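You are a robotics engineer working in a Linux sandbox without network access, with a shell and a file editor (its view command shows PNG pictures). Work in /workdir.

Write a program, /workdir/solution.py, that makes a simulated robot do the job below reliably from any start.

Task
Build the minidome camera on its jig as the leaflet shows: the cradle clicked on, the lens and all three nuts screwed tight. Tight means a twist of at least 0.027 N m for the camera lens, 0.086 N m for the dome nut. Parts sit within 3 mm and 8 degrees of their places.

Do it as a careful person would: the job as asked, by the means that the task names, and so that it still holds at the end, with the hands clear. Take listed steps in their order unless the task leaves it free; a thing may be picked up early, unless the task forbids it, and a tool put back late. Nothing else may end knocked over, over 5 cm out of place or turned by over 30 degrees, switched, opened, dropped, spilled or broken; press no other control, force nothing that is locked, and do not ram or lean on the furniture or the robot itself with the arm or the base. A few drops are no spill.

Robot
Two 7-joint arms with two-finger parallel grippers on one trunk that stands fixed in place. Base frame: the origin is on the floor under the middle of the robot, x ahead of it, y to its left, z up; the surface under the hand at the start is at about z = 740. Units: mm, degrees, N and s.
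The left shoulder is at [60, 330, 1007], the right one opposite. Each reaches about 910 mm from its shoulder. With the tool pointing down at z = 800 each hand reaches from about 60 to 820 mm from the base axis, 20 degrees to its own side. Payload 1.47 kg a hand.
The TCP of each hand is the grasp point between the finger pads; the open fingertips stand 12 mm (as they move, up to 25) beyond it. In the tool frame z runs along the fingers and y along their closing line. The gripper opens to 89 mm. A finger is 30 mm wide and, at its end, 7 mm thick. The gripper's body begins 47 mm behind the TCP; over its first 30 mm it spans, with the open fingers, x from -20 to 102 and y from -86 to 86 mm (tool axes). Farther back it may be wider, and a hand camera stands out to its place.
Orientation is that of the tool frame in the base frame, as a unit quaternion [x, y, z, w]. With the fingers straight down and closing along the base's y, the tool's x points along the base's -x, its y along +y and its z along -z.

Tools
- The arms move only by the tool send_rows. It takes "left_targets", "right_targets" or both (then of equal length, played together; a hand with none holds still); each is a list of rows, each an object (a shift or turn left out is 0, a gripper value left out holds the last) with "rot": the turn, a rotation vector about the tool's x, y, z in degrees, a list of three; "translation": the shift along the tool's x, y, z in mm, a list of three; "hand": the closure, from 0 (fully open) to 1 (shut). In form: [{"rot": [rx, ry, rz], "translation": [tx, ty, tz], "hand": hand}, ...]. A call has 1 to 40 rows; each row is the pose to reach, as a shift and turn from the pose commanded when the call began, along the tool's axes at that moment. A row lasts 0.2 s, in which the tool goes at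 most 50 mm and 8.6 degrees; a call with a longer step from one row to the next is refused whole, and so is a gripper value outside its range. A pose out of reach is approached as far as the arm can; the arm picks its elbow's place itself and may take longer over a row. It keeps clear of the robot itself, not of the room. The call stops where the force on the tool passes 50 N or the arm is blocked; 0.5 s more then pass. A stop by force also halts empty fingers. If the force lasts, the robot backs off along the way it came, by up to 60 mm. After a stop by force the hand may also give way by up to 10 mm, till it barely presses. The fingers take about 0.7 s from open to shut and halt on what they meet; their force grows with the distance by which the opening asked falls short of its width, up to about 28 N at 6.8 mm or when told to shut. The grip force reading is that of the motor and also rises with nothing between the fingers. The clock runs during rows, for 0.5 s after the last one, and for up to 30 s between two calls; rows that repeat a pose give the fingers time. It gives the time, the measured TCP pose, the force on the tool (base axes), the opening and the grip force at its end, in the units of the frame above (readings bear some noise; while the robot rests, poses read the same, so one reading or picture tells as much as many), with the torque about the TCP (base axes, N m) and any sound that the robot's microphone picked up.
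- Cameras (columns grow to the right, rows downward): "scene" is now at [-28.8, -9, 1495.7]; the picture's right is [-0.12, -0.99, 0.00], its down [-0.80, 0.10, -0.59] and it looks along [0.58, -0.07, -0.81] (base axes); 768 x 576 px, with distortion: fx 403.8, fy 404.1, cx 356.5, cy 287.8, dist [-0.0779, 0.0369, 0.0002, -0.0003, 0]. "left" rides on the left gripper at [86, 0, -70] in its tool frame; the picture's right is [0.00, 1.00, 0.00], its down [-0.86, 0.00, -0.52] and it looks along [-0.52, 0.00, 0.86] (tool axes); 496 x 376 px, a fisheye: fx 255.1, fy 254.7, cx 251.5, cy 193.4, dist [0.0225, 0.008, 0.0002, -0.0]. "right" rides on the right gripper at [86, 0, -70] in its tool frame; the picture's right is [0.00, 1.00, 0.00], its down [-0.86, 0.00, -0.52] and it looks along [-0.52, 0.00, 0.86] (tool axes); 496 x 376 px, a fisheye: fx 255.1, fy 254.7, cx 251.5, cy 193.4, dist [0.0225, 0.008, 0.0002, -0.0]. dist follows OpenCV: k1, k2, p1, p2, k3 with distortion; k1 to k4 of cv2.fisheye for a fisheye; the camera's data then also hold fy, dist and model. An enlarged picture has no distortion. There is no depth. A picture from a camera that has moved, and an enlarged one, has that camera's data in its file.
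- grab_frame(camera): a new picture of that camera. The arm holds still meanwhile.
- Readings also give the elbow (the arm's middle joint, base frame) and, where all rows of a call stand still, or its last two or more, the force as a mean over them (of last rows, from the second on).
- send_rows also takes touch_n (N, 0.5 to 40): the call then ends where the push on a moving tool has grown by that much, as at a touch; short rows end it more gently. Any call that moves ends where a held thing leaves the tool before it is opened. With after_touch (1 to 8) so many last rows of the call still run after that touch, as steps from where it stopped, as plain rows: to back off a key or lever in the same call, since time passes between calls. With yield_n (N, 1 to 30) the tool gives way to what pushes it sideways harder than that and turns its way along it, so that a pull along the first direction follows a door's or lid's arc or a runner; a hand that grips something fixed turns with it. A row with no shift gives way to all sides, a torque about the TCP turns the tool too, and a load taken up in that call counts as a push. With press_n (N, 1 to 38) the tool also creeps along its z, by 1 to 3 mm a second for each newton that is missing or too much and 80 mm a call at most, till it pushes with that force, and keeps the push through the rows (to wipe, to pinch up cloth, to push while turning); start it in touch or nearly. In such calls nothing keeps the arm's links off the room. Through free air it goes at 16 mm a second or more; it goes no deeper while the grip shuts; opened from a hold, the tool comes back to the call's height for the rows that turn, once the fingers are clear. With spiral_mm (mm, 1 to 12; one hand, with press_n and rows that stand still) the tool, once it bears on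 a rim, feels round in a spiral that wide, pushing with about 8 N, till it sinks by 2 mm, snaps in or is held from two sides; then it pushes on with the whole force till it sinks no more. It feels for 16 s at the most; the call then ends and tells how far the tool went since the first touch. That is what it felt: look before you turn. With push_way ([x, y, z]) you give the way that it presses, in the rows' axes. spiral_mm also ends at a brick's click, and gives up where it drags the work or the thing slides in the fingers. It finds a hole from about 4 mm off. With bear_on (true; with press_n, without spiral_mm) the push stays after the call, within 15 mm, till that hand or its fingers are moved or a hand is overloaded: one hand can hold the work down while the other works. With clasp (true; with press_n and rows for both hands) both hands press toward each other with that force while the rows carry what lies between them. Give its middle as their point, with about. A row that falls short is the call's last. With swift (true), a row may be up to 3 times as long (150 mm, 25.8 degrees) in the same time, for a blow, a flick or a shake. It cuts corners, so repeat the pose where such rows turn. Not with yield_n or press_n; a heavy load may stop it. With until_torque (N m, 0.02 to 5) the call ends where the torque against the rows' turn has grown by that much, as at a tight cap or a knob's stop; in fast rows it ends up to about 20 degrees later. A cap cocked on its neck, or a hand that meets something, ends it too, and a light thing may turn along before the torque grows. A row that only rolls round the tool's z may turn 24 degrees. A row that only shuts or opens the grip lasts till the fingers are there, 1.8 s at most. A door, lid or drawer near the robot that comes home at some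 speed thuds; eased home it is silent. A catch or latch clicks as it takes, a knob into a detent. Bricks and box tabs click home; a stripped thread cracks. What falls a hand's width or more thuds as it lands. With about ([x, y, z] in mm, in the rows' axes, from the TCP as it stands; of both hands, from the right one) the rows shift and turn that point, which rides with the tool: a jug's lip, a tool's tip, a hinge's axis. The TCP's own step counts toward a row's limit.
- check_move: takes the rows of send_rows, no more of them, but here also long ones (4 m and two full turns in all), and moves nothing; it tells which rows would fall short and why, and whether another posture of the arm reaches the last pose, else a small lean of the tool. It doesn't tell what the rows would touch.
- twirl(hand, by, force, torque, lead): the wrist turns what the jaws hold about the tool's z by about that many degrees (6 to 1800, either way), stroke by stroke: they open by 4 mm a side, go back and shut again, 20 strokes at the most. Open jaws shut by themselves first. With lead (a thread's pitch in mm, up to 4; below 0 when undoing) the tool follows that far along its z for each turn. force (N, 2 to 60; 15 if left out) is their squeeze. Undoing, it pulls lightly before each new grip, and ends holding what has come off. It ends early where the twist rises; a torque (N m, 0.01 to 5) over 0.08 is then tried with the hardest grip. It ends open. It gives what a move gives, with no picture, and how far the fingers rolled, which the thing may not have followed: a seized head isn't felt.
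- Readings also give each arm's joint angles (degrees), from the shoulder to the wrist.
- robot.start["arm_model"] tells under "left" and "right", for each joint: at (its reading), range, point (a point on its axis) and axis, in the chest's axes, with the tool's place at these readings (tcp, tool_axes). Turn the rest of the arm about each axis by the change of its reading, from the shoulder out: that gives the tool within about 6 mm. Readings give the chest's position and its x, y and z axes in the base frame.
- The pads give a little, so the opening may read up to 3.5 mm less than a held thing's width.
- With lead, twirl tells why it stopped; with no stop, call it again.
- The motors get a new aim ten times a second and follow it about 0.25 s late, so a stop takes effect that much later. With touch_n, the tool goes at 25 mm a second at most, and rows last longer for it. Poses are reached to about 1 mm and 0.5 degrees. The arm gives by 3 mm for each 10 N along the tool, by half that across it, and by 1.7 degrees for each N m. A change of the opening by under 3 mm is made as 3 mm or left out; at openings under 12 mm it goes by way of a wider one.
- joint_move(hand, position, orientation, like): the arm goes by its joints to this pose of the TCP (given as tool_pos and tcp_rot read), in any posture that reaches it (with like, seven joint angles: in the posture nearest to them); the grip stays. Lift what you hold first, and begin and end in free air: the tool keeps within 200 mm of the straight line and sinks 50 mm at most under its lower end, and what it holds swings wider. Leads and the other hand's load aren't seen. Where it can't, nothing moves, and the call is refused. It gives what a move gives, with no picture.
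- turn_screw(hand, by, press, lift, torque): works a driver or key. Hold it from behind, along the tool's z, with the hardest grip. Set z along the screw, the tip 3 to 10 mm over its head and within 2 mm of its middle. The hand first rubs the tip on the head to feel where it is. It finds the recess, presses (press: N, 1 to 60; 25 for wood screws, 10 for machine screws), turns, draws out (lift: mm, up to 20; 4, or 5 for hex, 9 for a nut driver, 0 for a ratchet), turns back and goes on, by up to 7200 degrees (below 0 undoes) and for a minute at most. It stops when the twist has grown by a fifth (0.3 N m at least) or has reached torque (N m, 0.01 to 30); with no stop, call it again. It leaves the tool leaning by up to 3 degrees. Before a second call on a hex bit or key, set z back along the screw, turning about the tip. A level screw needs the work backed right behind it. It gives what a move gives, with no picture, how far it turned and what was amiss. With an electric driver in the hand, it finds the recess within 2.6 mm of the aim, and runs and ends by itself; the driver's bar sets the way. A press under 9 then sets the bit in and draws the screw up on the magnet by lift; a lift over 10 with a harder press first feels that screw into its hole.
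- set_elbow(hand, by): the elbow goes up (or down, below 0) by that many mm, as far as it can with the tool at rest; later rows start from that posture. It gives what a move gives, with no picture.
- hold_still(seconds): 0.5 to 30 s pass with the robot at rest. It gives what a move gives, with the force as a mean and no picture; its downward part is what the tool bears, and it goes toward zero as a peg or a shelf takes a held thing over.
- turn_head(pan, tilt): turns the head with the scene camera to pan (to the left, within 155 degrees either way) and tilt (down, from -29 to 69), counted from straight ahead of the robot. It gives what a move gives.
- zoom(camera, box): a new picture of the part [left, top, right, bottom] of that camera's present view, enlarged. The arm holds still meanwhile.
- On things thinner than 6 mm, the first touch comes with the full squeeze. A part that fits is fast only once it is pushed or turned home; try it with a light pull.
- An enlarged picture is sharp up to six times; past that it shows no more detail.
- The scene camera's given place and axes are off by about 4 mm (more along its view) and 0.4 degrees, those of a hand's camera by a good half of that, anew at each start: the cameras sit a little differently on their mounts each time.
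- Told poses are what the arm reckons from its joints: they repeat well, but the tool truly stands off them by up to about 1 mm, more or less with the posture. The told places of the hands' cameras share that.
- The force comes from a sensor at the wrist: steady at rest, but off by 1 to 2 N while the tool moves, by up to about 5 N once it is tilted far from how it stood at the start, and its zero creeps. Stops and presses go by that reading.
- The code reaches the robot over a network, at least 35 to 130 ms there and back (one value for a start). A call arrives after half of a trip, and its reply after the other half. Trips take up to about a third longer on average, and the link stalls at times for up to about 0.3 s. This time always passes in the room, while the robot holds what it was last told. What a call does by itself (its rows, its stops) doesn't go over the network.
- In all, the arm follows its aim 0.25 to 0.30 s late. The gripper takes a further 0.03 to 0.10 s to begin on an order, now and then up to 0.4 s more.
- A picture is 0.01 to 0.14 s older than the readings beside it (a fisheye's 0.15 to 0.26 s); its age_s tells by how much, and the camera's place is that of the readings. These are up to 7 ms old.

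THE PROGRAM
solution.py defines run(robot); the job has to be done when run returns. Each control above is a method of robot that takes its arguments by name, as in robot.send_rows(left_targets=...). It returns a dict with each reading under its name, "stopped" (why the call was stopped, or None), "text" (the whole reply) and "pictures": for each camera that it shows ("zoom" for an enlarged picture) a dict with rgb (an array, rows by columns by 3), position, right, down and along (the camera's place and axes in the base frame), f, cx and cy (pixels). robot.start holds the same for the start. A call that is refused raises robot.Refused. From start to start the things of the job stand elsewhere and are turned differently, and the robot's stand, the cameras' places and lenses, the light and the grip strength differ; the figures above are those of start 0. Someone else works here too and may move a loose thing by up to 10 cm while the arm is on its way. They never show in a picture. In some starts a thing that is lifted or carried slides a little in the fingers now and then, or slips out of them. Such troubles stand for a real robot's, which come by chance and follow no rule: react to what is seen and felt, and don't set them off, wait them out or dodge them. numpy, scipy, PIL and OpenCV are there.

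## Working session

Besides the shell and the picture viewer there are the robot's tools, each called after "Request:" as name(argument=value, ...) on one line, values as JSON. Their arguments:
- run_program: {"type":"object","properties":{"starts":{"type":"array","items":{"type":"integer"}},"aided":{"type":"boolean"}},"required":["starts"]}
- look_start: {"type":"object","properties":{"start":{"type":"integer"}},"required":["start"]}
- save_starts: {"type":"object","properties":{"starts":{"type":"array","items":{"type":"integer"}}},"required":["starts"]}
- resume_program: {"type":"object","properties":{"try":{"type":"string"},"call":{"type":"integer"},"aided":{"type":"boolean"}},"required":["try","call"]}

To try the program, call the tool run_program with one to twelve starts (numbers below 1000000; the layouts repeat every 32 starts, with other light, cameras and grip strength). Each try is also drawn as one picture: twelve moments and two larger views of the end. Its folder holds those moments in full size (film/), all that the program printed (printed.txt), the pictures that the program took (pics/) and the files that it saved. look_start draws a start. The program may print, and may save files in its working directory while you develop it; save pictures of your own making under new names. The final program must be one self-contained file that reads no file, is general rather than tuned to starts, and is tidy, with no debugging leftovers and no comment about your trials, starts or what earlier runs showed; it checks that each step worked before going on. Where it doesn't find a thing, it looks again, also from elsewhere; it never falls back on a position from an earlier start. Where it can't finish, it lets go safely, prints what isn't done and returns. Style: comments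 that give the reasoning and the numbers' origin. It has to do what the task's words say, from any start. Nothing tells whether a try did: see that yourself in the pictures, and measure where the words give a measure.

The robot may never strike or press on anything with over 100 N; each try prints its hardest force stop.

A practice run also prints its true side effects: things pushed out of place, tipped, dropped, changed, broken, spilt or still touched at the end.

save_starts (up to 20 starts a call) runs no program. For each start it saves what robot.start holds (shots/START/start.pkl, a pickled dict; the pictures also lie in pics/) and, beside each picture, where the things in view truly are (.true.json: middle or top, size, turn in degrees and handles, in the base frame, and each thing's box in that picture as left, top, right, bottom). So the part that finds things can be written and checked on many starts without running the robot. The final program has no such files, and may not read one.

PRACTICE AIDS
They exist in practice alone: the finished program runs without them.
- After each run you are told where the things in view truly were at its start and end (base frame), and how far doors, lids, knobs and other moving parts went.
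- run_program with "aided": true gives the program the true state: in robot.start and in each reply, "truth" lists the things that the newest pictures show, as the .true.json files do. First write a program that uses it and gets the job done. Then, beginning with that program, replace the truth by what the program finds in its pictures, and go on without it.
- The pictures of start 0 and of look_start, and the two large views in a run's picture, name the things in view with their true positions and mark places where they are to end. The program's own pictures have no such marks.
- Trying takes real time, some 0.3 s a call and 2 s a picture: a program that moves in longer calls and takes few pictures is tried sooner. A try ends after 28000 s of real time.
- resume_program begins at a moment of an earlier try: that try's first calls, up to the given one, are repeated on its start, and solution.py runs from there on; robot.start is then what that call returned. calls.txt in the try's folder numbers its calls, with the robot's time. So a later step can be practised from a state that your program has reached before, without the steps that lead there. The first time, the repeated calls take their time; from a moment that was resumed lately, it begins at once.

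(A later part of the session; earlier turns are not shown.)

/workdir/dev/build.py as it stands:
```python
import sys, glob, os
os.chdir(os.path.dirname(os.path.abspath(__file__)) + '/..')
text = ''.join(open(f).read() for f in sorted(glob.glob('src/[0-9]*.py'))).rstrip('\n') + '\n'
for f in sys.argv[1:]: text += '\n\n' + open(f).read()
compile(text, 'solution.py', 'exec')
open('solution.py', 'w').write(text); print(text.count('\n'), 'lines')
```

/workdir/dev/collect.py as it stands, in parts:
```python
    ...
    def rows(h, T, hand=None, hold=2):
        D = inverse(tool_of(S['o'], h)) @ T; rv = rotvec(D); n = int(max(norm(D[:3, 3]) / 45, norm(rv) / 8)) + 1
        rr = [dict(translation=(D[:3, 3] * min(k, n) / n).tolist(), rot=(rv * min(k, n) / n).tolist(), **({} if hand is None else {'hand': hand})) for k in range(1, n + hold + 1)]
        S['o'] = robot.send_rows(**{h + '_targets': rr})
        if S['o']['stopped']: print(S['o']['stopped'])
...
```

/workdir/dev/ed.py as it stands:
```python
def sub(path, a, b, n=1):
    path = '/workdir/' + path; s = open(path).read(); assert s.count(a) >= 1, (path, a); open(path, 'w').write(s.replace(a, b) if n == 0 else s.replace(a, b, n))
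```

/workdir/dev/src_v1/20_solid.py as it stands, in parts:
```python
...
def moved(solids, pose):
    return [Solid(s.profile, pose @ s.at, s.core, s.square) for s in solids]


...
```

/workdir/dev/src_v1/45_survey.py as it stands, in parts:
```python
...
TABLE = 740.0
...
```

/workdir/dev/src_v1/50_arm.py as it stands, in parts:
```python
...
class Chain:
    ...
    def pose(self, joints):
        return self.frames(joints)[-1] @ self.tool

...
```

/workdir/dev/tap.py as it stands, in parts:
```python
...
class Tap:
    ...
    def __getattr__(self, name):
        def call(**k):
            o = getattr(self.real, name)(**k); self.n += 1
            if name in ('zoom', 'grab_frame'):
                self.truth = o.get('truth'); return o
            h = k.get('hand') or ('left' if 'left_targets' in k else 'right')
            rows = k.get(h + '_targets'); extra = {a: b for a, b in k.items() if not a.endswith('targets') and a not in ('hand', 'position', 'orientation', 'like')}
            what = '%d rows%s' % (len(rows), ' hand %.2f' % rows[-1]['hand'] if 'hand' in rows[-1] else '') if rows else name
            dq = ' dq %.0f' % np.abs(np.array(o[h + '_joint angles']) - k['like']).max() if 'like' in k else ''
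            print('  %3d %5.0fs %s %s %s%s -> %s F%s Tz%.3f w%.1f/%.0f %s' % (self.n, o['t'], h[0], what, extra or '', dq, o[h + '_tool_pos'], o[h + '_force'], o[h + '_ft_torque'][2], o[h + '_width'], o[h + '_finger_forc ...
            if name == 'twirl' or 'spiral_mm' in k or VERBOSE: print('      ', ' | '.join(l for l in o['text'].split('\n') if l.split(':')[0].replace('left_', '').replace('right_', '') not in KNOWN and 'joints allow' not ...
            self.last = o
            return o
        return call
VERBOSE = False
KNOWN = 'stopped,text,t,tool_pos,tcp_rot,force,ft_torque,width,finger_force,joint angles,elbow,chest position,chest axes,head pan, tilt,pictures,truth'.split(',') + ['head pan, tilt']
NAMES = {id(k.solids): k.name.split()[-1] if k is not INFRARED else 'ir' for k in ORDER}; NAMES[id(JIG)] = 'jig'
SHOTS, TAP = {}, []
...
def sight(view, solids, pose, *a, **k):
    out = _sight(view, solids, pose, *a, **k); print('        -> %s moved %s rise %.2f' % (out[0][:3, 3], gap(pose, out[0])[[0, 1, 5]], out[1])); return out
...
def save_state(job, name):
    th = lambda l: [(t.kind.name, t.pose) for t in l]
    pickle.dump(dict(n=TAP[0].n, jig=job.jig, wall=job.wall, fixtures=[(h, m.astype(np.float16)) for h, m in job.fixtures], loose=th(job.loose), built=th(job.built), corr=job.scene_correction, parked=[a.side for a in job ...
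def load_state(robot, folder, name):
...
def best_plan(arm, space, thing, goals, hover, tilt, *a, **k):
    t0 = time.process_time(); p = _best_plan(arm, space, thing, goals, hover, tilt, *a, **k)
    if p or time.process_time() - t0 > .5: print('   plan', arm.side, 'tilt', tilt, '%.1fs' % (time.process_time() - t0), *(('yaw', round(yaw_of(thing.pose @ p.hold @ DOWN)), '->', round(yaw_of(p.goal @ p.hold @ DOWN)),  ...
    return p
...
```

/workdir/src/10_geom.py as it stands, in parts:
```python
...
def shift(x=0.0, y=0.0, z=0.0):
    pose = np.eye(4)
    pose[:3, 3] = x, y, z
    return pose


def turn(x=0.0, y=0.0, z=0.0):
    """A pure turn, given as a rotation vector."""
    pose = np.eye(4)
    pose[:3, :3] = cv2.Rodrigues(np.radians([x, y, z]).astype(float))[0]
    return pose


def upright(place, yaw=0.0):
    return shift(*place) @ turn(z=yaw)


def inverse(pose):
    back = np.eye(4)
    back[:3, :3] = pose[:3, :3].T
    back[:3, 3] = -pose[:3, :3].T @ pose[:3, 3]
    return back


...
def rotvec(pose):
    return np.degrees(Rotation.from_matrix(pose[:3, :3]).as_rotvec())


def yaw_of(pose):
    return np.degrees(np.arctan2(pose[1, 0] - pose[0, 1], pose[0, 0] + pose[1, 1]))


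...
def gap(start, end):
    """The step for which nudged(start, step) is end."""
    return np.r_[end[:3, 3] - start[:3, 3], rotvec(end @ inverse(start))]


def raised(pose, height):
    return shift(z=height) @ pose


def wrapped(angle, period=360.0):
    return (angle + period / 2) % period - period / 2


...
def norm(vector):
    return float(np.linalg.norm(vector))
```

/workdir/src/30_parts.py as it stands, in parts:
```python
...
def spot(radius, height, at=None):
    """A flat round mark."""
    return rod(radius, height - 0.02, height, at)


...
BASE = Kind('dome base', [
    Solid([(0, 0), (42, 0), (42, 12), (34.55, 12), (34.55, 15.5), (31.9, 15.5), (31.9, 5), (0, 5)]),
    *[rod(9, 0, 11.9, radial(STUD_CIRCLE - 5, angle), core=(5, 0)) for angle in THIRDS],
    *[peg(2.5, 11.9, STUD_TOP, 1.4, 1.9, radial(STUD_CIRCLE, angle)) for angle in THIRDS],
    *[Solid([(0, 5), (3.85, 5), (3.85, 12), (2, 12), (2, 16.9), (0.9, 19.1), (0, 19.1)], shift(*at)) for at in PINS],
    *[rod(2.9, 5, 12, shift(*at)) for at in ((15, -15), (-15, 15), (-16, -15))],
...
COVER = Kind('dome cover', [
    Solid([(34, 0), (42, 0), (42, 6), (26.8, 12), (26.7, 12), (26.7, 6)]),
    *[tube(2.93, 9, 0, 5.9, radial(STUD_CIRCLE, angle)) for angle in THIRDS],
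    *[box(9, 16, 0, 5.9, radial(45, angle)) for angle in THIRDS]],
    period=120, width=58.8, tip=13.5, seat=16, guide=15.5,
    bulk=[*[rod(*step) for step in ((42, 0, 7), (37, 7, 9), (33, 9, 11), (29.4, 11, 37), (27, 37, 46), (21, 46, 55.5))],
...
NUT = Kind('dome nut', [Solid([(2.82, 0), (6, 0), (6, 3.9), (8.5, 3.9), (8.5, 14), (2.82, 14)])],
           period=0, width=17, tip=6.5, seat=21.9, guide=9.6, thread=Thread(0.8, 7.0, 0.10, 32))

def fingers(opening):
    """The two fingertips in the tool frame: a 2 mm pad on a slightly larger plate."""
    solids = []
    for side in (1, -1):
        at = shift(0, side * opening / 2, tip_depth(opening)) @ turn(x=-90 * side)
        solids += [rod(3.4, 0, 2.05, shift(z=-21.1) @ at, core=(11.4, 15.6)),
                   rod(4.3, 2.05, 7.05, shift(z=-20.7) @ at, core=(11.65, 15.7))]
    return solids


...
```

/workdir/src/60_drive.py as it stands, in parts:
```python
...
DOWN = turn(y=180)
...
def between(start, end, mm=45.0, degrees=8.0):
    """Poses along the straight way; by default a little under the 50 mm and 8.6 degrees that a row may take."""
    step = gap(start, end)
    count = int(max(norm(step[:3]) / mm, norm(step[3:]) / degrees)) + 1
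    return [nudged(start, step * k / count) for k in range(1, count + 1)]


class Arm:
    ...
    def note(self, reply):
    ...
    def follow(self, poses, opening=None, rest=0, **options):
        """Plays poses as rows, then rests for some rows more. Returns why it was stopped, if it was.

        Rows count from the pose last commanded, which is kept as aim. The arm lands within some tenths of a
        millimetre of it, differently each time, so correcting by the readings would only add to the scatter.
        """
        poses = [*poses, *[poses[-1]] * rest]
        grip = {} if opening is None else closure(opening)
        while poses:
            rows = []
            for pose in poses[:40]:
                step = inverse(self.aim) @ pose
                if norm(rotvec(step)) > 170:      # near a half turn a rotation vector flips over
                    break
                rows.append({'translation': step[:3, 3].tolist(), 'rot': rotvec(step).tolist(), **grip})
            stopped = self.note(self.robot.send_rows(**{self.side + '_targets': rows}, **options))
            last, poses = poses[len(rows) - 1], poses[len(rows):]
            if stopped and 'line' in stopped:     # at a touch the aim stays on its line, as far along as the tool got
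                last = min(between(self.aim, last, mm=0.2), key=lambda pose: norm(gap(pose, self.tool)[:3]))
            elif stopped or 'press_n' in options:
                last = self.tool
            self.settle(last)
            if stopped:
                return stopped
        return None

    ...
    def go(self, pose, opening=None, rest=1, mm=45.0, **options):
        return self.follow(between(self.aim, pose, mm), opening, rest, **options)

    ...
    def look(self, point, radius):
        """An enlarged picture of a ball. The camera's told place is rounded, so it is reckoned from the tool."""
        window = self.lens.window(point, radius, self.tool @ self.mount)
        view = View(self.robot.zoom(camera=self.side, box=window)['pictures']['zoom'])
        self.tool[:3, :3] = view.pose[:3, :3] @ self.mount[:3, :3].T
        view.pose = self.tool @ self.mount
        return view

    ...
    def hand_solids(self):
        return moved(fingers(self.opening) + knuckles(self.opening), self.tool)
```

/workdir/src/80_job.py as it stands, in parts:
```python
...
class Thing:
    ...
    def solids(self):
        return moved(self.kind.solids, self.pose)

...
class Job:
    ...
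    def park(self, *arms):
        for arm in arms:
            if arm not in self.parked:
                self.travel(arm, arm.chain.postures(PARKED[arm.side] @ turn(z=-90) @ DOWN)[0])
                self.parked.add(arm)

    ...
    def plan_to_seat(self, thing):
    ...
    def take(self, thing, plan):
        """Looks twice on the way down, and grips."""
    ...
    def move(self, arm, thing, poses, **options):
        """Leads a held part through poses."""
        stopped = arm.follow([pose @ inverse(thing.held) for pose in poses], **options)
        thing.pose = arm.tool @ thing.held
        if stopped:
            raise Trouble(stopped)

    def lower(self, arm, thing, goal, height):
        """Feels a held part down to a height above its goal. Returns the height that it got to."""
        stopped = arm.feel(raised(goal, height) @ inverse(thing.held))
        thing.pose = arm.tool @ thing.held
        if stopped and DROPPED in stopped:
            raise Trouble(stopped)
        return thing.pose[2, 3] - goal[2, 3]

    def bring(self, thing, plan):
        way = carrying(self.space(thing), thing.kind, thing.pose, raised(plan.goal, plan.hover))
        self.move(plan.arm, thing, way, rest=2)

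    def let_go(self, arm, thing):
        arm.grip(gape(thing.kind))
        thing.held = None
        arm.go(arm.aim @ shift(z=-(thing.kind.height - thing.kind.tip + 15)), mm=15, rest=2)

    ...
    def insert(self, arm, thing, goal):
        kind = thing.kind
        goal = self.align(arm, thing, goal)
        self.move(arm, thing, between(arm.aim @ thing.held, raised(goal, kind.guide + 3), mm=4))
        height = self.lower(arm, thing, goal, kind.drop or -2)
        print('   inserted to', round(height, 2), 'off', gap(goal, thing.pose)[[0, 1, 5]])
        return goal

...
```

View /workdir/pics/a.png

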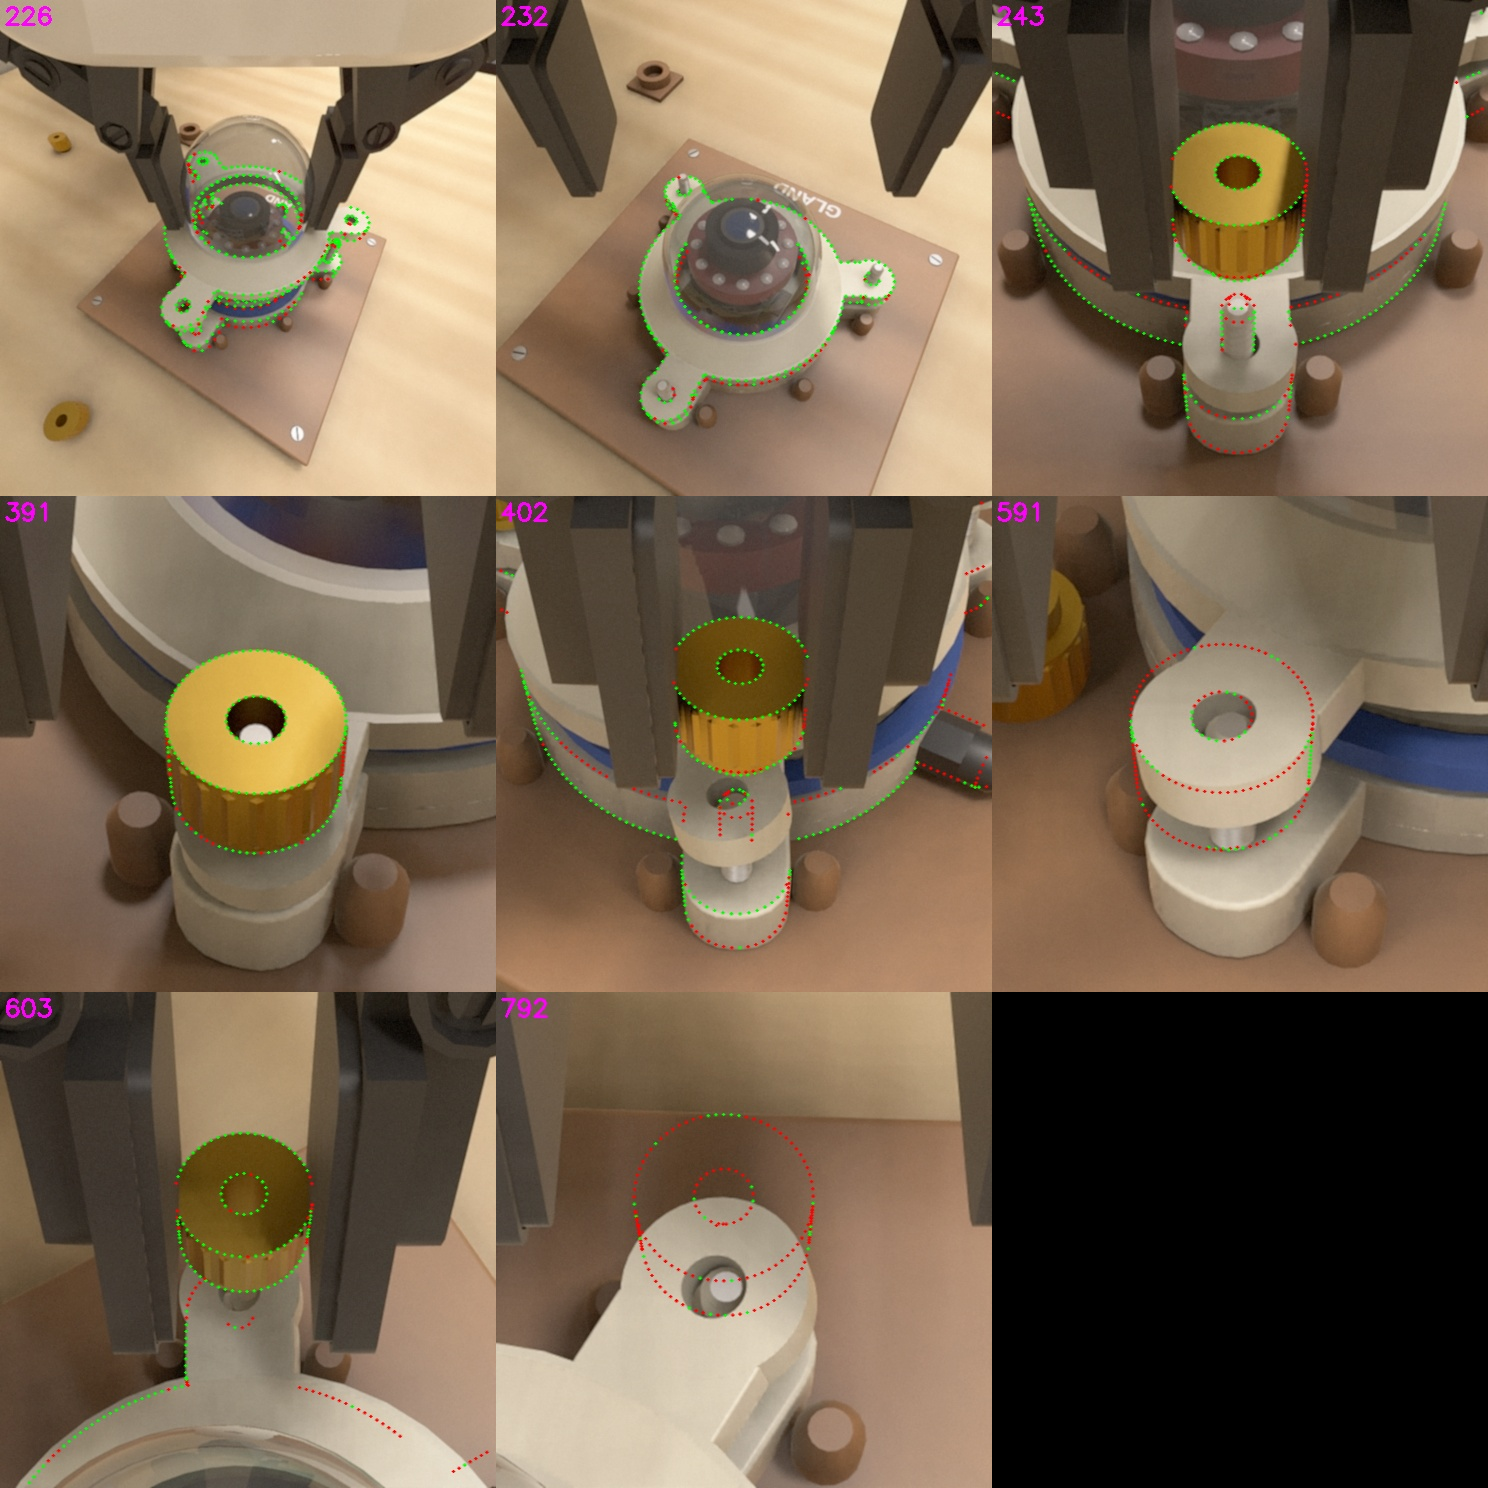

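```bash
cd /workdir; sed -n '245,256p' runs/021_start9/calls.txt | cut -c1-400; ls pics | head -50
```

```text
245 409.0 s send_rows
246 410.4 s send_rows
247 411.9 s send_rows
248 414.5 s send_rows
249 415.5 s send_rows
250 417.8 s send_rows
251 420.4 s send_rows
252 421.8 s send_rows
253 424.0 s send_rows
254 426.7 s send_rows
255 427.7 s send_rows
256 429.9 s send_rows
a.png
b.png
c.png
d_base1.png
d_base2.png
d_block1.png
d_block2.png
d_board1.png
d_board2.png
d_cover1.png
d_cover2.png
d_cradle1.png
d_cradle2.png
d_hood1.png
d_hood2.png
d_ir1.png
d_ir2.png
d_jig1.png
d_jig2.png
d_lens1.png
d_lens2.png
d_nut1.png
d_nut2.png
m0.png
m1.png
m2.png
m3.png
```

```bash
cd /workdir; cat dev/ed.py; python3 - <<'E'
import sys; sys.path.insert(0,'dev')
from ed import sub
sub('src/60_drive.py', """                step = inverse(self.aim) @ pose
                if norm(rotvec(step)) > 170:      # near a half turn a rotation vector flips over
                    break
                rows.append({'translation': step[:3, 3].tolist(), 'rot': rotvec(step).tolist(), **grip})
            stopped = self.note(self.robot.send_rows(**{self.side + '_targets': rows}, **options))
            last, poses = poses[len(rows) - 1], poses[len(rows):]
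""", """                step = inverse(self.aim) @ pose
                if norm(rotvec(step)) > 170:      # near a half turn a rotation vector flips over
                    break
                rows.append({'translation': step[:3, 3].round(1).tolist(), 'rot': rotvec(step).round(1).tolist(), **grip})
            stopped = self.note(self.robot.send_rows(**{self.side + '_targets': rows}, **options))
            last, poses = self.aim @ shift(*rows[-1]['translation']) @ turn(*rows[-1]['rot']), poses[len(rows):]
""")
sub('src/30_parts.py', """def fingers(opening):""", """CLOSED = BASE.solids + moved(COVER.solids, shift(z=COVER.seat))      # the base with the cover on it


def fingers(opening):""")
E
cat > /tmp/tail.py <<'E'
KEEP = True
NAMES[id(CLOSED)] = 'closed'
def twist(arm, axis):
    return arm.torque[2] + np.cross(arm.tool[:3, 3] - axis, arm.force)[2] / 1000
def screw(self, arm, thing, most):
    thread, middle, grip = thing.kind.thread, arm.aim @ thing.held, inverse(thing.held)
    loose = thing.kind.width + 7
    angle, turned, zero = 0.0, 0.0, -0.02
    def tool(at, sunk): return raised(middle, -sunk) @ turn(z=-at) @ grip
    def arc(start, end): return np.linspace(start, end, int(abs(end - start) / 8.2) + 2)[1:]
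    def sunk(by): return thread.pitch * by / 360
    tight = False
    while True:
        end = min(thread.swing, angle + most - turned)
        QUIET[0] = True
        stopped = arm.follow([tool(at, sunk(turned + at - angle) + 0.5) for at in arc(angle, end)], until_torque=thread.torque)
        now = -wrapped(yaw_of(arm.tool @ thing.held) - yaw_of(middle))
        turned += now - angle
        print('   turned', round(turned), 'tq %.3f' % (twist(arm, middle[:3, 3]) - zero), arm.force, 'off aim', gap(arm.aim, arm.tool)[:3], (stopped or '')[:60], arm.heard)
        if stopped:
            for more in range(2, 24, 2):
                arm.follow([tool(now + more, sunk(turned) + 0.5)], rest=2)
                print('     +', more, 'tq %.3f' % (twist(arm, middle[:3, 3]) - zero), arm.force, arm.heard)
                if twist(arm, middle[:3, 3]) - zero > 0.14: tight = True; break
        if tight or turned > most - 3: break
        angle = -thread.swing
        arm.follow([arm.aim, *[tool(at, sunk(turned)) for at in arc(now, angle)]], opening=loose)
        zero = twist(arm, middle[:3, 3])
        arm.grip(0)
    QUIET[0] = False
    arm.grip(loose)
    print('   open tq %.3f' % (twist(arm, middle[:3, 3]) - zero))
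    arm.follow([tool(at, sunk(turned)) for at in arc(now, 0)])
    thing.pose = raised(middle, -sunk(turned))
    return turned, tight
def _run(robot):
    job = load_state(robot.real, '018_start9+021_start9', '9_nut'); robot = TAP[0]
    base = job.built[0]
    for k in range(3):
        thing = next(t for t in job.loose if t.kind is NUT)
        plan = job.plan_to_seat(thing); arm = plan.arm
        job.take(thing, plan); job.bring(thing, plan); goal = plan.goal
        view = arm.look(goal[:3, 3] + [0, 0, 20], 32)
        thing.pose, rise, support = sight(view, NUT.solids, arm.tool @ thing.held, 4, arm.hand_solids(), None)
        thing.held = inverse(arm.tool) @ thing.pose
        seen, rise, support = sight(view, CLOSED, base.pose, 3, arm.hand_solids() + thing.solids(), (0,))
        print('stud moved', gap(goal, seen @ inverse(base.pose) @ goal))
        goal = seen @ inverse(base.pose) @ goal
        job.move(arm, thing, between(arm.aim @ thing.held, raised(goal, NUT.guide + 3), mm=4))
        print('height', job.lower(arm, thing, goal, -2))
        screw(job, arm, thing, 4.5 * 360)
        job.let_go(arm, thing); job.loose.remove(thing); job.built.append(thing)
        job.spot(arm, arm.look(thing.middle(), 25), thing, 4)
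        arm.go(raised(arm.aim, max(TABLE + 135 - arm.tool[2, 3], 0)), rest=0)
    save_state(job, '12_down')
    for rnd in range(4):
        done = 0
        for thing in job.built[-3:]:
            print('== round', rnd, thing.pose[:3, 3])
            space = job.space(thing); seat = upright(thing.pose[:3, 3], np.degrees(np.arctan2(*(thing.pose - base.pose)[1::-1, 3])))
            thing.pose = seat
            suits = lambda tool: abs(wrapped(yaw_of(inverse(seat) @ tool @ DOWN), 180)) < 8
            plan = best_plan(job.right, space, thing, [seat], 0, 0, 32, suits); arm = plan.arm
            QUIET[0] = True; job.take(thing, plan)
            turned, tight = screw(job, arm, thing, 224)
            job.let_go(arm, thing)
            arm.go(raised(arm.aim, max(TABLE + 135 - arm.tool[2, 3], 0)), rest=0)
            done += tight and turned < 20
        if done == 3: break
    job.park(*job.arms)
E
python3 - <<'E'
import sys; sys.path.insert(0,'/workdir/dev')
from ed import sub
sub('/workdir/dev/tap.py', "            h = k.get('hand') or", "            if QUIET[0]: return o\n            h = k.get('hand') or")
sub('/workdir/dev/tap.py', "VERBOSE = False\n", "VERBOSE, QUIET = False, [False]\n")
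E
python3 dev/build.py dev/tap.py /tmp/tail.py
```

```text
def sub(path, a, b, n=1):
    path = '/workdir/' + path; s = open(path).read(); assert s.count(a) >= 1, (path, a); open(path, 'w').write(s.replace(a, b) if n == 0 else s.replace(a, b, n))
1616 lines
Traceback (most recent call last):
  File "<stdin>", line 3, in <module>
  File "/workdir/dev/ed.py", line 2, in sub
    path = '/workdir/' + path; s = open(path).read(); assert s.count(a) >= 1, (path, a); open(path, 'w').write(s.replace(a, b) if n == 0 else s.replace(a, b, n))
                                   ~~~~^^^^^^
FileNotFoundError: [Errno 2] No such file or directory: '/workdir//workdir/dev/tap.py'
```

Request:
resume_program(try="021_start9", call=233)

```text
start 9: the program ran to its end; ended at 410 s after 13 calls; force stops 0; side effects: md nut0 is still touched; picture: runs/022_start9/film.png
truly, at the start (base frame, mm): dome base middle [433.0, 50.0, 756.0], turned 47.0 degrees; blue sealing ring middle [748.0, 151.0, 754.0], turned -90.0 degrees; camera board middle [638.0, 239.0, 746.0], turned 103.0 degrees; sensor block middle [572.0, 186.0, 750.0], turned -63.0 degrees; infrared ring middle [608.0, -360.0, 744.0], turned -81.0 degrees; lens hood middle [801.0, -297.0, 745.0], turned -92.0 degrees; dome cover middle [719.0, -185.0, 768.0], turned 17.0 degrees; sensor cradle middle [567.0, 288.0, 749.0], turned 131.0 degrees; camera lens middle [681.0, -287.0, 749.0], turned -120.0 degrees; dome nut middle [615.0, -276.0, 747.0], turned -51.0 degrees; dome nut middle [773.0, -74.0, 747.0], turned 107.0 degrees; dome nut middle [585.0, -197.0, 747.0], turned 45.0 degrees; yellow network plug middle [662.0, 426.0, 746.0], turned -90.0 degrees; green power plug middle [660.0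, 491.0, 746.0], turned -90.0 degrees
truly, at the end (base frame, mm): dome base middle [651.0, -39.0, 768.0], turned -90.0 degrees; blue sealing ring middle [648.0, -40.0, 766.0], turned -90.0 degrees; camera board middle [649.0, -39.0, 770.0], turned -92.0 degrees; sensor block middle [649.0, -39.0, 788.0], turned -92.0 degrees; infrared ring middle [650.0, -39.0, 797.0], turned -59.0 degrees; lens hood middle [650.0, -39.0, 807.0], turned -62.0 degrees; dome cover middle [644.0, -30.0, 796.0], turned 30.0 degrees; sensor cradle middle [649.0, -39.0, 776.0], turned 88.0 degrees; camera lens middle [649.0, -39.0, 803.0], turned -93.0 degrees; dome nut middle [703.0, -39.0, 786.0], turned -50.0 degrees; dome nut middle [773.0, -74.0, 747.0], turned 107.0 degrees; dome nut middle [585.0, -197.0, 747.0], turned 45.0 degrees; leaflet middle [945.0, -39.0, 873.0], turned -90.0 degrees; dome screw carton middle [988.0, -314.0, 777.0], turned -87.0 degrees; gel crimp carton middle [993.0, 251.0, 757.0], turned -92.0 degrees; drying sachet carton middle [878.0, -414.0, 757.0], turned -152.0 degrees
   plan right tilt 0 0.0s yaw 180 -> 180 goal [701.48 -40.3  773.9 ] [  6.  22.  -0. 104.  -0.  54.   6.]
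  234   394s r joint_move  dq 0 -> [614.5, -276.3, 871.7] F[-0.2, -0.6, -0.4] Tz-0.020 w73.1/0 
  235   395s r 1 rows hand 0.65  -> [615.6, -275.5, 872.0] F[0.0, -0.5, 0.0] Tz-0.020 w31.1/0 
      fit 236 nut [ 613.7  -275.96  741.04] yaw -0.1 lean 0.0 sup 0.89 | moved [-1.4  -0.18  1.04  0.  ] | free lean 0.7 0.89
        -> [ 613.23 -275.95  740.  ] moved [-1.87 -0.18  0.  ] rise 1.04
  237   397s r 4 rows  -> [613.6, -276.0, 786.7] F[0.0, -0.5, -0.2] Tz-0.010 w31.1/0 
      fit 238 nut [ 613.84 -276.04  740.36] yaw -0.1 lean 0.0 sup 0.87 | moved [ 0.61 -0.08  0.36  0.  ] | free lean 0.4 0.86
        -> [ 613.56 -276.03  740.  ] moved [ 0.33 -0.08  0.  ] rise 0.36
  239   398s r 1 rows  -> [613.8, -276.1, 781.3] F[0.0, -0.8, 0.0] Tz-0.010 w31.1/0 
  240   399s r 4 rows {'touch_n': 6} -> [613.9, -276.0, 771.4] F[-0.1, -0.5, 0.2] Tz-0.010 w31.1/0 
  241   401s r 3 rows hand 1.00  -> [613.7, -275.9, 771.3] F[0.1, -0.6, 0.0] Tz-0.010 w16.8/25 
  242   404s r 13 rows  -> [701.3, -40.4, 828.9] F[-0.3, -0.8, -0.3] Tz-0.010 w16.8/25 
      fit 243 nut [701.71 -40.56 798.4 ] yaw -0.1 lean 0.2 sup 0.74 | moved [ 0.5  -0.09  0.8   0.  ] | free lean 0.7 0.75
        -> [700.98 -40.55 797.6 ] moved [-0.23 -0.08  0.  ] rise 0.80
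      fit 243 closed [647.73 -39.68 752.04] yaw 0.0 lean 0.0 sup 0.58 | moved [0.25 0.49 0.04 0.14] | free lean 0.4 0.61
        -> [647.69 -39.68 752.  ] moved [0.21 0.49 0.14] rise 0.04
stud moved [0.21 0.63 0.   0.   0.   0.14]
  244   406s r 3 rows  -> [701.8, -39.5, 818.4] F[-0.1, -0.9, -0.2] Tz-0.010 w16.8/25 
  245   409s r 11 rows {'touch_n': 4.0} -> [701.9, -39.9, 809.9] F[0.1, -0.9, 0.3] Tz0.000 w16.8/25 stopped in row 9 (right hand): TOUCH
  246   410s r 6 rows {'touch_n': 4.0} -> [701.9, -39.8, 809.9] F[0.3, -1.0, 0.2] Tz-0.010 w16.8/25 stopped in row 4 (right hand): TOUCH
height 4.700332388740321
Traceback (most recent call last):
  File "solution.py", line 1543, in run
    try: _run(TAP[0])
         ~~~~^^^^^^^^
  File "solution.py", line 1597, in _run
    screw(job, arm, thing, 4.5 * 360)
    ~~~~~^^^^^^^^^^^^^^^^^^^^^^^^^^^^
  File "solution.py", line 1561, in screw
    QUIET[0] = True
    ^^^^^
NameError: name 'QUIET' is not defined
```

```bash
cd /workdir; python3 - <<'E'
import sys; sys.path.insert(0,'/workdir/dev')
from ed import sub
sub('dev/tap.py', "            h = k.get('hand') or", "            if QUIET[0]: return o\n            h = k.get('hand') or")
sub('dev/tap.py', "VERBOSE = False\n", "VERBOSE, QUIET = False, [False]\n")
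E
python3 dev/build.py dev/tap.py /tmp/tail.py
```

```text
1617 lines
```

Request:
resume_program(try="021_start9", call=233)

```text
start 9: the program ran to its end; ended at 925 s after 286 calls; force stops 0; side effects: none; picture: runs/023_start9/film.png
truly, at the start (base frame, mm): dome base middle [433.0, 50.0, 756.0], turned 47.0 degrees; blue sealing ring middle [748.0, 151.0, 754.0], turned -90.0 degrees; camera board middle [638.0, 239.0, 746.0], turned 103.0 degrees; sensor block middle [572.0, 186.0, 750.0], turned -63.0 degrees; infrared ring middle [608.0, -360.0, 744.0], turned -81.0 degrees; lens hood middle [801.0, -297.0, 745.0], turned -92.0 degrees; dome cover middle [719.0, -185.0, 768.0], turned 17.0 degrees; sensor cradle middle [567.0, 288.0, 749.0], turned 131.0 degrees; camera lens middle [681.0, -287.0, 749.0], turned -120.0 degrees; dome nut middle [615.0, -276.0, 747.0], turned -51.0 degrees; dome nut middle [773.0, -74.0, 747.0], turned 107.0 degrees; dome nut middle [585.0, -197.0, 747.0], turned 45.0 degrees; yellow network plug middle [662.0, 426.0, 746.0], turned -90.0 degrees; green power plug middle [660.0, 491.0, 746.0], turned -90.0 degrees
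truly, at the end (base frame, mm): dome base middle [650.0, -38.0, 768.0], turned -90.0 degrees; blue sealing ring middle [647.0, -38.0, 766.0], turned -91.0 degrees; camera board middle [648.0, -39.0, 770.0], turned -92.0 degrees; infrared ring middle [649.0, -39.0, 797.0], turned -60.0 degrees; lens hood middle [649.0, -39.0, 807.0], turned -62.0 degrees; dome cover middle [643.0, -28.0, 796.0], turned 30.0 degrees; sensor cradle middle [648.0, -39.0, 776.0], turned 89.0 degrees; camera lens middle [648.0, -39.0, 803.0], turned -92.0 degrees; dome nut middle [702.0, -38.0, 782.0], turned 133.0 degrees; dome nut middle [621.0, -85.0, 782.0], turned -46.0 degrees; dome nut middle [621.0, 9.0, 782.0], turned -19.0 degrees; leaflet middle [945.0, -39.0, 873.0], turned -90.0 degrees; drying sachet carton middle [878.0, -414.0, 757.0], turned -152.0 degrees; dome screw carton middle [988.0, -314.0, 777.0], turned -87.0 degrees
.11  0.79]  
   turned 415 tq 0.060 [-1.3 -1.2  0.5] off aim [-0.16  0.12  0.62]  
   turned 479 tq 0.052 [-1.5 -1.7  0.3] off aim [-0.25  0.11  0.64]  
   turned 543 tq 0.051 [-1.8 -1.5  0.3] off aim [-0.61  0.1   0.66]  
   turned 607 tq 0.062 [-1.3 -2.6  0.5] off aim [-0.89  0.22  0.68]  
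   turned 671 tq 0.061 [-1.6 -2.6  0.2] off aim [-0.77  0.03  0.68]  
   turned 735 tq 0.050 [ 0.2 -1.3 -0.2] off aim [ 0.   -0.29  0.8 ]  
   turned 799 tq 0.072 [-1.1 -2.9  0.6] off aim [-0.78  0.13  0.4 ]  
   turned 863 tq 0.020 [-0.1 -1.1 -0.4] off aim [-0.31 -0.27  0.62]  
   turned 928 tq 0.070 [-0.5 -0.9  1.2] off aim [ 0.01 -0.16  0.82]  
   turned 991 tq 0.080 [-1.5 -1.9  0.1] off aim [-0.54  0.14  0.81]  
   turned 1056 tq 0.082 [-1.3 -2.1 -0.2] off aim [-0.19 -0.01  0.73]  
   turned 1120 tq 0.049 [-1.3 -2.   0.2] off aim [-0.11  0.17  0.82]  
   turned 1184 tq 0.070 [-1.3 -2.9  2. ] off aim [-0.64 -0.03  1.12]  
   turned 1248 tq 0.060 [-2.  -3.7  1.8] off aim [-0.82 -0.02  1.14]  
   turned 1312 tq 0.062 [-1.8 -2.9  1. ] off aim [-0.81  0.07  0.86]  
   turned 1376 tq 0.098 [ 0.6 -0.6  0.2] off aim [-0.33  0.07  0.96]  
   turned 1440 tq 0.060 [-0.1 -1.4 -0.5] off aim [-0.22 -0.01  0.68]  
   turned 1504 tq 0.029 [-0.7 -2.  -0.1] off aim [-0.7   0.07  0.8 ]  
   turned 1568 tq 0.060 [-1.4 -2.6  0.4] off aim [-0.73  0.08  0.8 ]  
   turned 1620 tq 0.060 [-0.7 -2.   0.2] off aim [-0.8  -0.22  0.66]  
  514   920s r 1 rows hand 0.73  -> [621.3, -85.2, 808.2] F[0.7, -1.0, -0.4] Tz0.060 w23.5/0 
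   open tq 0.058
  515   921s r 3 rows  -> [620.8, -84.5, 809.2] F[0.7, -1.0, -0.4] Tz0.060 w23.5/0 
  516   922s r 1 rows hand 0.65  -> [621.0, -84.7, 809.1] F[0.4, -1.0, -0.4] Tz0.040 w30.8/0 
  517   924s r 4 rows  -> [617.1, -90.2, 829.9] F[0.4, -0.8, -0.2] Tz0.050 w30.8/0 
      fit 518 nut [619.94 -85.98 774.94] yaw -75.3 lean 0.0 sup 0.89 | moved [-0.22  0.23  0.06  0.  ] | free lean 0.3 0.88
        -> [619.93 -86.   774.89] moved [-0.23  0.21  0.  ] rise 0.06
  519   925s r 1 rows  -> [617.7, -90.5, 874.0] F[0.3, -1.1, -0.2] Tz0.050 w30.8/0 
== round 0 [701.36 -39.91 774.79]
Traceback (most recent call last):
  File "solution.py", line 1544, in run
    try: _run(TAP[0])
         ~~~~^^^^^^^^
  File "solution.py", line 1610, in _run
    plan = best_plan(job.right, space, thing, [seat], 0, 0, 32, suits); arm = plan.arm
                                                                              ^^^^^^^^
AttributeError: 'NoneType' object has no attribute 'arm'
```

```bash
cd /workdir; grep -v -E "^ +[0-9]+ +[0-9]+s" runs/023_start9/printed.txt | cut -c1-150 | head -120
```

```text
   plan right tilt 0 0.0s yaw 180 -> 180 goal [701.48 -40.3  773.9 ] [  6.  22.  -0. 104.  -0.  54.   6.]
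      fit 236 nut [ 613.57 -276.24  740.66] yaw -0.1 lean 0.0 sup 0.86 | moved [-1.54 -0.47  0.66  0.  ] | free lean 0.7 0.87
        -> [ 613.28 -276.24  740.  ] moved [-1.83 -0.47  0.  ] rise 0.66
      fit 238 nut [ 613.71 -275.98  740.38] yaw -0.1 lean 0.0 sup 0.87 | moved [0.44 0.27 0.38 0.  ] | free lean 0.4 0.87
        -> [ 613.42 -275.97  740.  ] moved [0.14 0.27 0.  ] rise 0.38
      fit 243 nut [702.2  -40.3  798.62] yaw -0.2 lean 0.1 sup 0.74 | moved [ 0.77 -0.04  0.71  0.  ] | free lean 0.8 0.75
        -> [701.56 -40.29 797.9 ] moved [ 0.13 -0.04  0.  ] rise 0.71
      fit 243 closed [647.81 -39.91 752.48] yaw -0.0 lean 0.0 sup 0.57 | moved [0.33 0.26 0.48 0.12] | free lean 0.5 0.62
        -> [647.41 -39.91 752.  ] moved [-0.08  0.26  0.12] rise 0.48
stud moved [-0.07  0.37  0.    0.    0.    0.12]
height 4.701360825141251
   turned 32 tq 0.000 [-0.3 -0.8  2.1] off aim [-0.02  0.06  0.81]  
   turned 96 tq -0.020 [0.8 0.6 2.2] off aim [0.03 0.24 0.81]  
   turned 160 tq 0.020 [-0.4 -0.8  2.8] off aim [ 0.14 -0.25  0.61]  
   turned 224 tq -0.000 [ 0.5 -0.8  0.9] off aim [0.06 0.06 0.61]  
   turned 289 tq 0.020 [-0.2 -0.9  2.6] off aim [0.08 0.37 0.91]  
   turned 353 tq 0.000 [ 0.1 -0.8  0.2] off aim [0.33 0.05 0.6 ]  
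   turned 417 tq 0.000 [-0.1 -0.6  2.3] off aim [-0.15  0.25  0.7 ]  
   turned 481 tq 0.020 [-0.3 -0.8  2.5] off aim [0.07 0.16 0.8 ]  
   turned 545 tq -0.000 [ 0.2 -0.3  0.3] off aim [-0.08  0.24  0.5 ]  
   turned 609 tq -0.000 [-0.1 -0.7 -0.2] off aim [ 0.11 -0.3   0.5 ]  
   turned 673 tq -0.010 [-0.1 -0.5 -0.2] off aim [-0.32 -0.17  0.5 ]  
   turned 737 tq 0.009 [ 0.1 -1.   2.4] off aim [0.3  0.04 0.6 ]  
   turned 801 tq 0.010 [-0.7 -0.6  2.2] off aim [-0.08  0.15  0.6 ]  
   turned 865 tq 0.000 [-0.2 -0.7  2.2] off aim [-0.37  0.56  0.6 ]  
   turned 929 tq -0.009 [-0.6 -0.7  2.6] off aim [-0.22  0.4   0.4 ]  
   turned 994 tq -0.010 [ 0.2 -0.2 -0.3] off aim [-0.37 -0.23  0.8 ]  
   turned 1058 tq -0.000 [-0.1 -0.8  2. ] off aim [-0.05 -0.12  1.  ]  
   turned 1122 tq -0.000 [-0.1 -0.8  0. ] off aim [-0.05 -0.46  0.7 ]  
   turned 1186 tq -0.020 [-0.2 -0.6  2.2] off aim [-0.24 -0.15  0.9 ]  
   turned 1250 tq -0.000 [ 0.1 -0.6 -0.2] off aim [-0.32 -0.04  0.49]  
   turned 1314 tq 0.000 [ 0.5 -0.5  2.2] off aim [-0.27  0.04  0.69]  
   turned 1378 tq -0.000 [-0.2 -0.3  0.1] off aim [-0.05 -0.26  0.49]  
   turned 1442 tq -0.010 [-0.5 -1.1 -0.1] off aim [ 0.27 -0.35  0.19]  
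   turned 1506 tq -0.010 [-0.6 -0.4  2.7] off aim [0.09 0.36 0.79]  
   turned 1571 tq -0.010 [-0.1 -0.3  0. ] off aim [0.44 0.04 0.49]  
   turned 1620 tq 0.010 [-0.1 -1.   1.9] off aim [0.03 0.   0.69]  
   open tq 0.000
      fit 327 nut [701.26 -40.07 775.58] yaw -0.0 lean 0.0 sup 0.87 | moved [-0.11 -0.16  0.79  0.  ] | free lean 0.5 0.86
        -> [700.68 -40.07 774.79] moved [-0.68 -0.16  0.  ] rise 0.79
   plan right tilt 0 0.1s yaw -165 -> -60 goal [620.6    6.67 773.9 ] [ 14.  20.  -0. 108.  -0.  52.  -1.]
      fit 331 nut [ 583.89 -197.21  740.72] yaw 119.9 lean 0.0 sup 0.89 | moved [-1.69  0.04  0.72  0.  ] | free lean 0.7 0.88
        -> [ 583.58 -197.28  740.  ] moved [-2.   -0.04  0.  ] rise 0.72
      fit 333 nut [ 584.24 -197.32  740.23] yaw 119.9 lean 0.0 sup 0.86 | moved [ 0.66 -0.03  0.23  0.  ] | free lean 0.3 0.86
        -> [ 584.06 -197.36  740.  ] moved [ 0.48 -0.08  0.  ] rise 0.23
      fit 338 nut [620.61   6.96 797.91] yaw -135.4 lean 0.2 sup 0.82 | moved [-0.07  0.26  0.51  0.  ] | free lean 0.3 0.82
        -> [620.82   6.56 797.4 ] moved [ 0.14 -0.13  0.  ] rise 0.51
      fit 338 closed [648.47 -40.16 752.12] yaw -0.1 lean 0.0 sup 0.54 | moved [0.99 0.01 0.12 0.05] | free lean 0.3 0.54
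        -> [648.52 -40.25 752.  ] moved [ 1.04 -0.08  0.05] rise 0.12
stud moved [ 0.99 -0.11  0.    0.    0.    0.05]
height 4.500811414999362
   turned 32 tq 0.031 [-2.6 -1.   1. ] off aim [-0.59  0.12  0.61]  
   turned 96 tq 0.020 [-0.4 -0.5 -0.4] off aim [-0.49 -0.48  0.41]  
   turned 160 tq -0.009 [-0.5 -0.6 -0.4] off aim [-0.69 -0.18  0.51]  
   turned 224 tq 0.021 [-2.9 -1.7  2.8] off aim [-0.39  0.12  0.81]  
   turned 288 tq -0.000 [ 0.2 -0.1  0. ] off aim [-0.19 -0.27  0.61]  
   turned 352 tq -0.000 [-0.3 -0.5 -0.1] off aim [-0.59  0.03  0.51]  
   turned 416 tq -0.010 [-0.2 -0.5  0. ] off aim [-0.48 -0.27  0.51]  
   turned 480 tq 0.010 [-0.8 -0.6  2.6] off aim [-0.68 -0.47  0.81]  
   turned 544 tq 0.000 [-0.5 -0.6 -0.1] off aim [-0.38 -0.17  0.11]  
   turned 608 tq 0.010 [-1.3 -0.5  2.6] off aim [-0.38  0.13  1.01]  
   turned 673 tq -0.009 [-1.7 -0.3  0.1] off aim [-0.28  0.23  0.61]  
   turned 737 tq -0.010 [-0.4 -0.8 -0.1] off aim [-0.48 -0.36  0.31]  
   turned 801 tq -0.000 [ 0.4 -0.5  1.8] off aim [-0.08  0.54  0.51]  
   turned 865 tq 0.020 [-0.4 -1.1  2.2] off aim [-0.23  0.23  0.71]  
   turned 929 tq 0.011 [-0.4 -1.  -0.5] off aim [-0.34 -0.01  0.51]  
   turned 993 tq -0.010 [-0.2 -1.  -0.2] off aim [-0.2  -0.17  0.41]  
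   turned 1057 tq 0.011 [-0.4 -1.4  2.7] off aim [-0.7  -0.16  0.91]  
   turned 1121 tq -0.009 [-0.1 -1.1  0. ] off aim [-0.4  -0.36  0.51]  
   turned 1186 tq 0.022 [-2.1 -2.2  3. ] off aim [-0.56  0.13  0.71]  
   turned 1250 tq 0.021 [-2.4 -2.   3.2] off aim [-0.57 -0.01  0.91]  
   turned 1314 tq 0.011 [ 0.1 -1.3  2.5] off aim [-0.53 -0.57  0.81]  
   turned 1378 tq 0.000 [ 0.2 -1.   0. ] off aim [-0.24 -0.01  0.21]  
   turned 1442 tq 0.000 [-0.1 -1.2  2.5] off aim [-0.3   0.04  0.61]  
   turned 1506 tq 0.000 [-0.1 -0.9 -0.1] off aim [-0.56 -0.17  0.51]  
   turned 1570 tq 0.001 [ 0.5 -1.3 -0.1] off aim [-0.47 -0.51  0.71]  
   turned 1620 tq -0.020 [ 0.3 -0.8 -0.2] off aim [-0.33 -0.17  0.51]  
   open tq -0.010
      fit 422 nut [621.27   6.4  774.93] yaw -135.1 lean 0.0 sup 0.87 | moved [-0.29 -0.15  0.34  0.  ] | free lean 0.3 0.86
        -> [621.39   6.19 774.59] moved [-0.16 -0.36  0.  ] rise 0.34
   plan right tilt 16 0.1s yaw -165 -> -120 goal [620.36 -86.87 773.9 ] [21. 46. -0. 71. -2. 47.  6.]
      fit 427 nut [770.89 -75.02 739.84] yaw -120.1 lean 0.0 sup 0.95 | moved [ 0.51  0.41 -0.16  0.  ] | free lean 0.8 0.94
        -> [770.91 -75.01 740.  ] moved [0.54 0.42 0.  ] rise -0.16
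      fit 429 nut [771.41 -74.92 740.49] yaw -120.1 lean 0.0 sup 0.81 | moved [0.5  0.09 0.49 0.  ] | free lean 0.3 0.80
        -> [771.2  -74.97 740.  ] moved [0.29 0.04 0.  ] rise 0.49
      fit 434 nut [619.8  -87.43 797.13] yaw -75.0 lean 0.1 sup 0.85 | moved [ 0.04 -0.02 -0.47  0.  ] | free lean 0.5 0.85
        -> [619.93 -87.22 797.6 ] moved [0.17 0.2  0.  ] rise -0.47
      fit 434 closed [647.23 -39.92 750.86] yaw -0.3 lean 0.0 sup 0.79 | moved [-0.25  0.24 -1.14 -0.12] | free lean 0.8 0.81
        -> [647.44 -39.58 752.  ] moved [-0.04  0.59 -0.12] rise -1.14
stud moved [-0.14  0.64  0.    0.    0.   -0.12]
height 4.699481166014607
   turned 32 tq 0.159 [-1.1 -1.3  0.3] off aim [-0.43 -0.25  0.58]  
   turned 96 tq 0.150 [-1.  -1.2 -0.3] off aim [-0.06 -0.04  0.78]  
   turned 160 tq 0.059 [-2.  -2.   2.4] off aim [-0.45  0.19  0.92]  
   turned 224 tq 0.071 [-0.6 -3.   0.4] off aim [-1.21  0.18  0.65]  
   turned 288 tq 0.007 [-1.3 -2.2 -0.2] off aim [ 0.2  -0.3   0.47]  
   turned 352 tq 0.071 [-1.7 -1.4  0.8] off aim [-0.58  0.11  0.79]  
   turned 415 tq 0.060 [-1.3 -1.2  0.5] off aim [-0.16  0.12  0.62]  
   turned 479 tq 0.052 [-1.5 -1.7  0.3] off aim [-0.25  0.11  0.64]  
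   turned 543 tq 0.051 [-1.8 -1.5  0.3] off aim [-0.61  0.1   0.66]  
   turned 607 tq 0.062 [-1.3 -2.6  0.5] off aim [-0.89  0.22  0.68]  
   turned 671 tq 0.061 [-1.6 -2.6  0.2] off aim [-0.77  0.03  0.68]  
   turned 735 tq 0.050 [ 0.2 -1.3 -0.2] off aim [ 0.   -0.29  0.8 ]  
   turned 799 tq 0.072 [-1.1 -2.9  0.6] off aim [-0.78  0.13  0.4 ]  
   turned 863 tq 0.020 [-0.1 -1.1 -0.4] off aim [-0.31 -0.27  0.62]  
   turned 928 tq 0.070 [-0.5 -0.9  1.2] off aim [ 0.01 -0.16  0.82]  
   turned 991 tq 0.080 [-1.5 -1.9  0.1] off aim [-0.54  0.14  0.81]  
   turned 1056 tq 0.082 [-1.3 -2.1 -0.2] off aim [-0.19 -0.01  0.73]  
   turned 1120 tq 0.049 [-1.3 -2.   0.2] off aim [-0.11  0.17  0.82]  
   turned 1184 tq 0.070 [-1.3 -2.9  2. ] off aim [-0.64 -0.03  1.12]  
   turned 1248 tq 0.060 [-2.  -3.7  1.8] off aim [-0.82 -0.02  1.14]  
   turned 1312 tq 0.062 [-1.8 -2.9  1. ] off aim [-0.81  0.07  0.86]  
   turned 1376 tq 0.098 [ 0.6 -0.6  0.2] off aim [-0.33  0.07  0.96]  
   turned 1440 tq 0.060 [-0.1 -1.4 -0.5] off aim [-0.22 -0.01  0.68]  
   turned 1504 tq 0.029 [-0.7 -2.  -0.1] off aim [-0.7   0.07  0.8 ]  
   turned 1568 tq 0.060 [-1.4 -2.6  0.4] off aim [-0.73  0.08  0.8 ]  
   turned 1620 tq 0.060 [-0.7 -2.   0.2] off aim [-0.8  -0.22  0.66]  
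   open tq 0.058
      fit 518 nut [619.94 -85.98 774.94] yaw -75.3 lean 0.0 sup 0.89 | moved [-0.22  0.23  0.06  0.  ] | free lean 0.3 0.88
        -> [619.93 -86.   774.89] moved [-0.23  0.21  0.  ] rise 0.06
```

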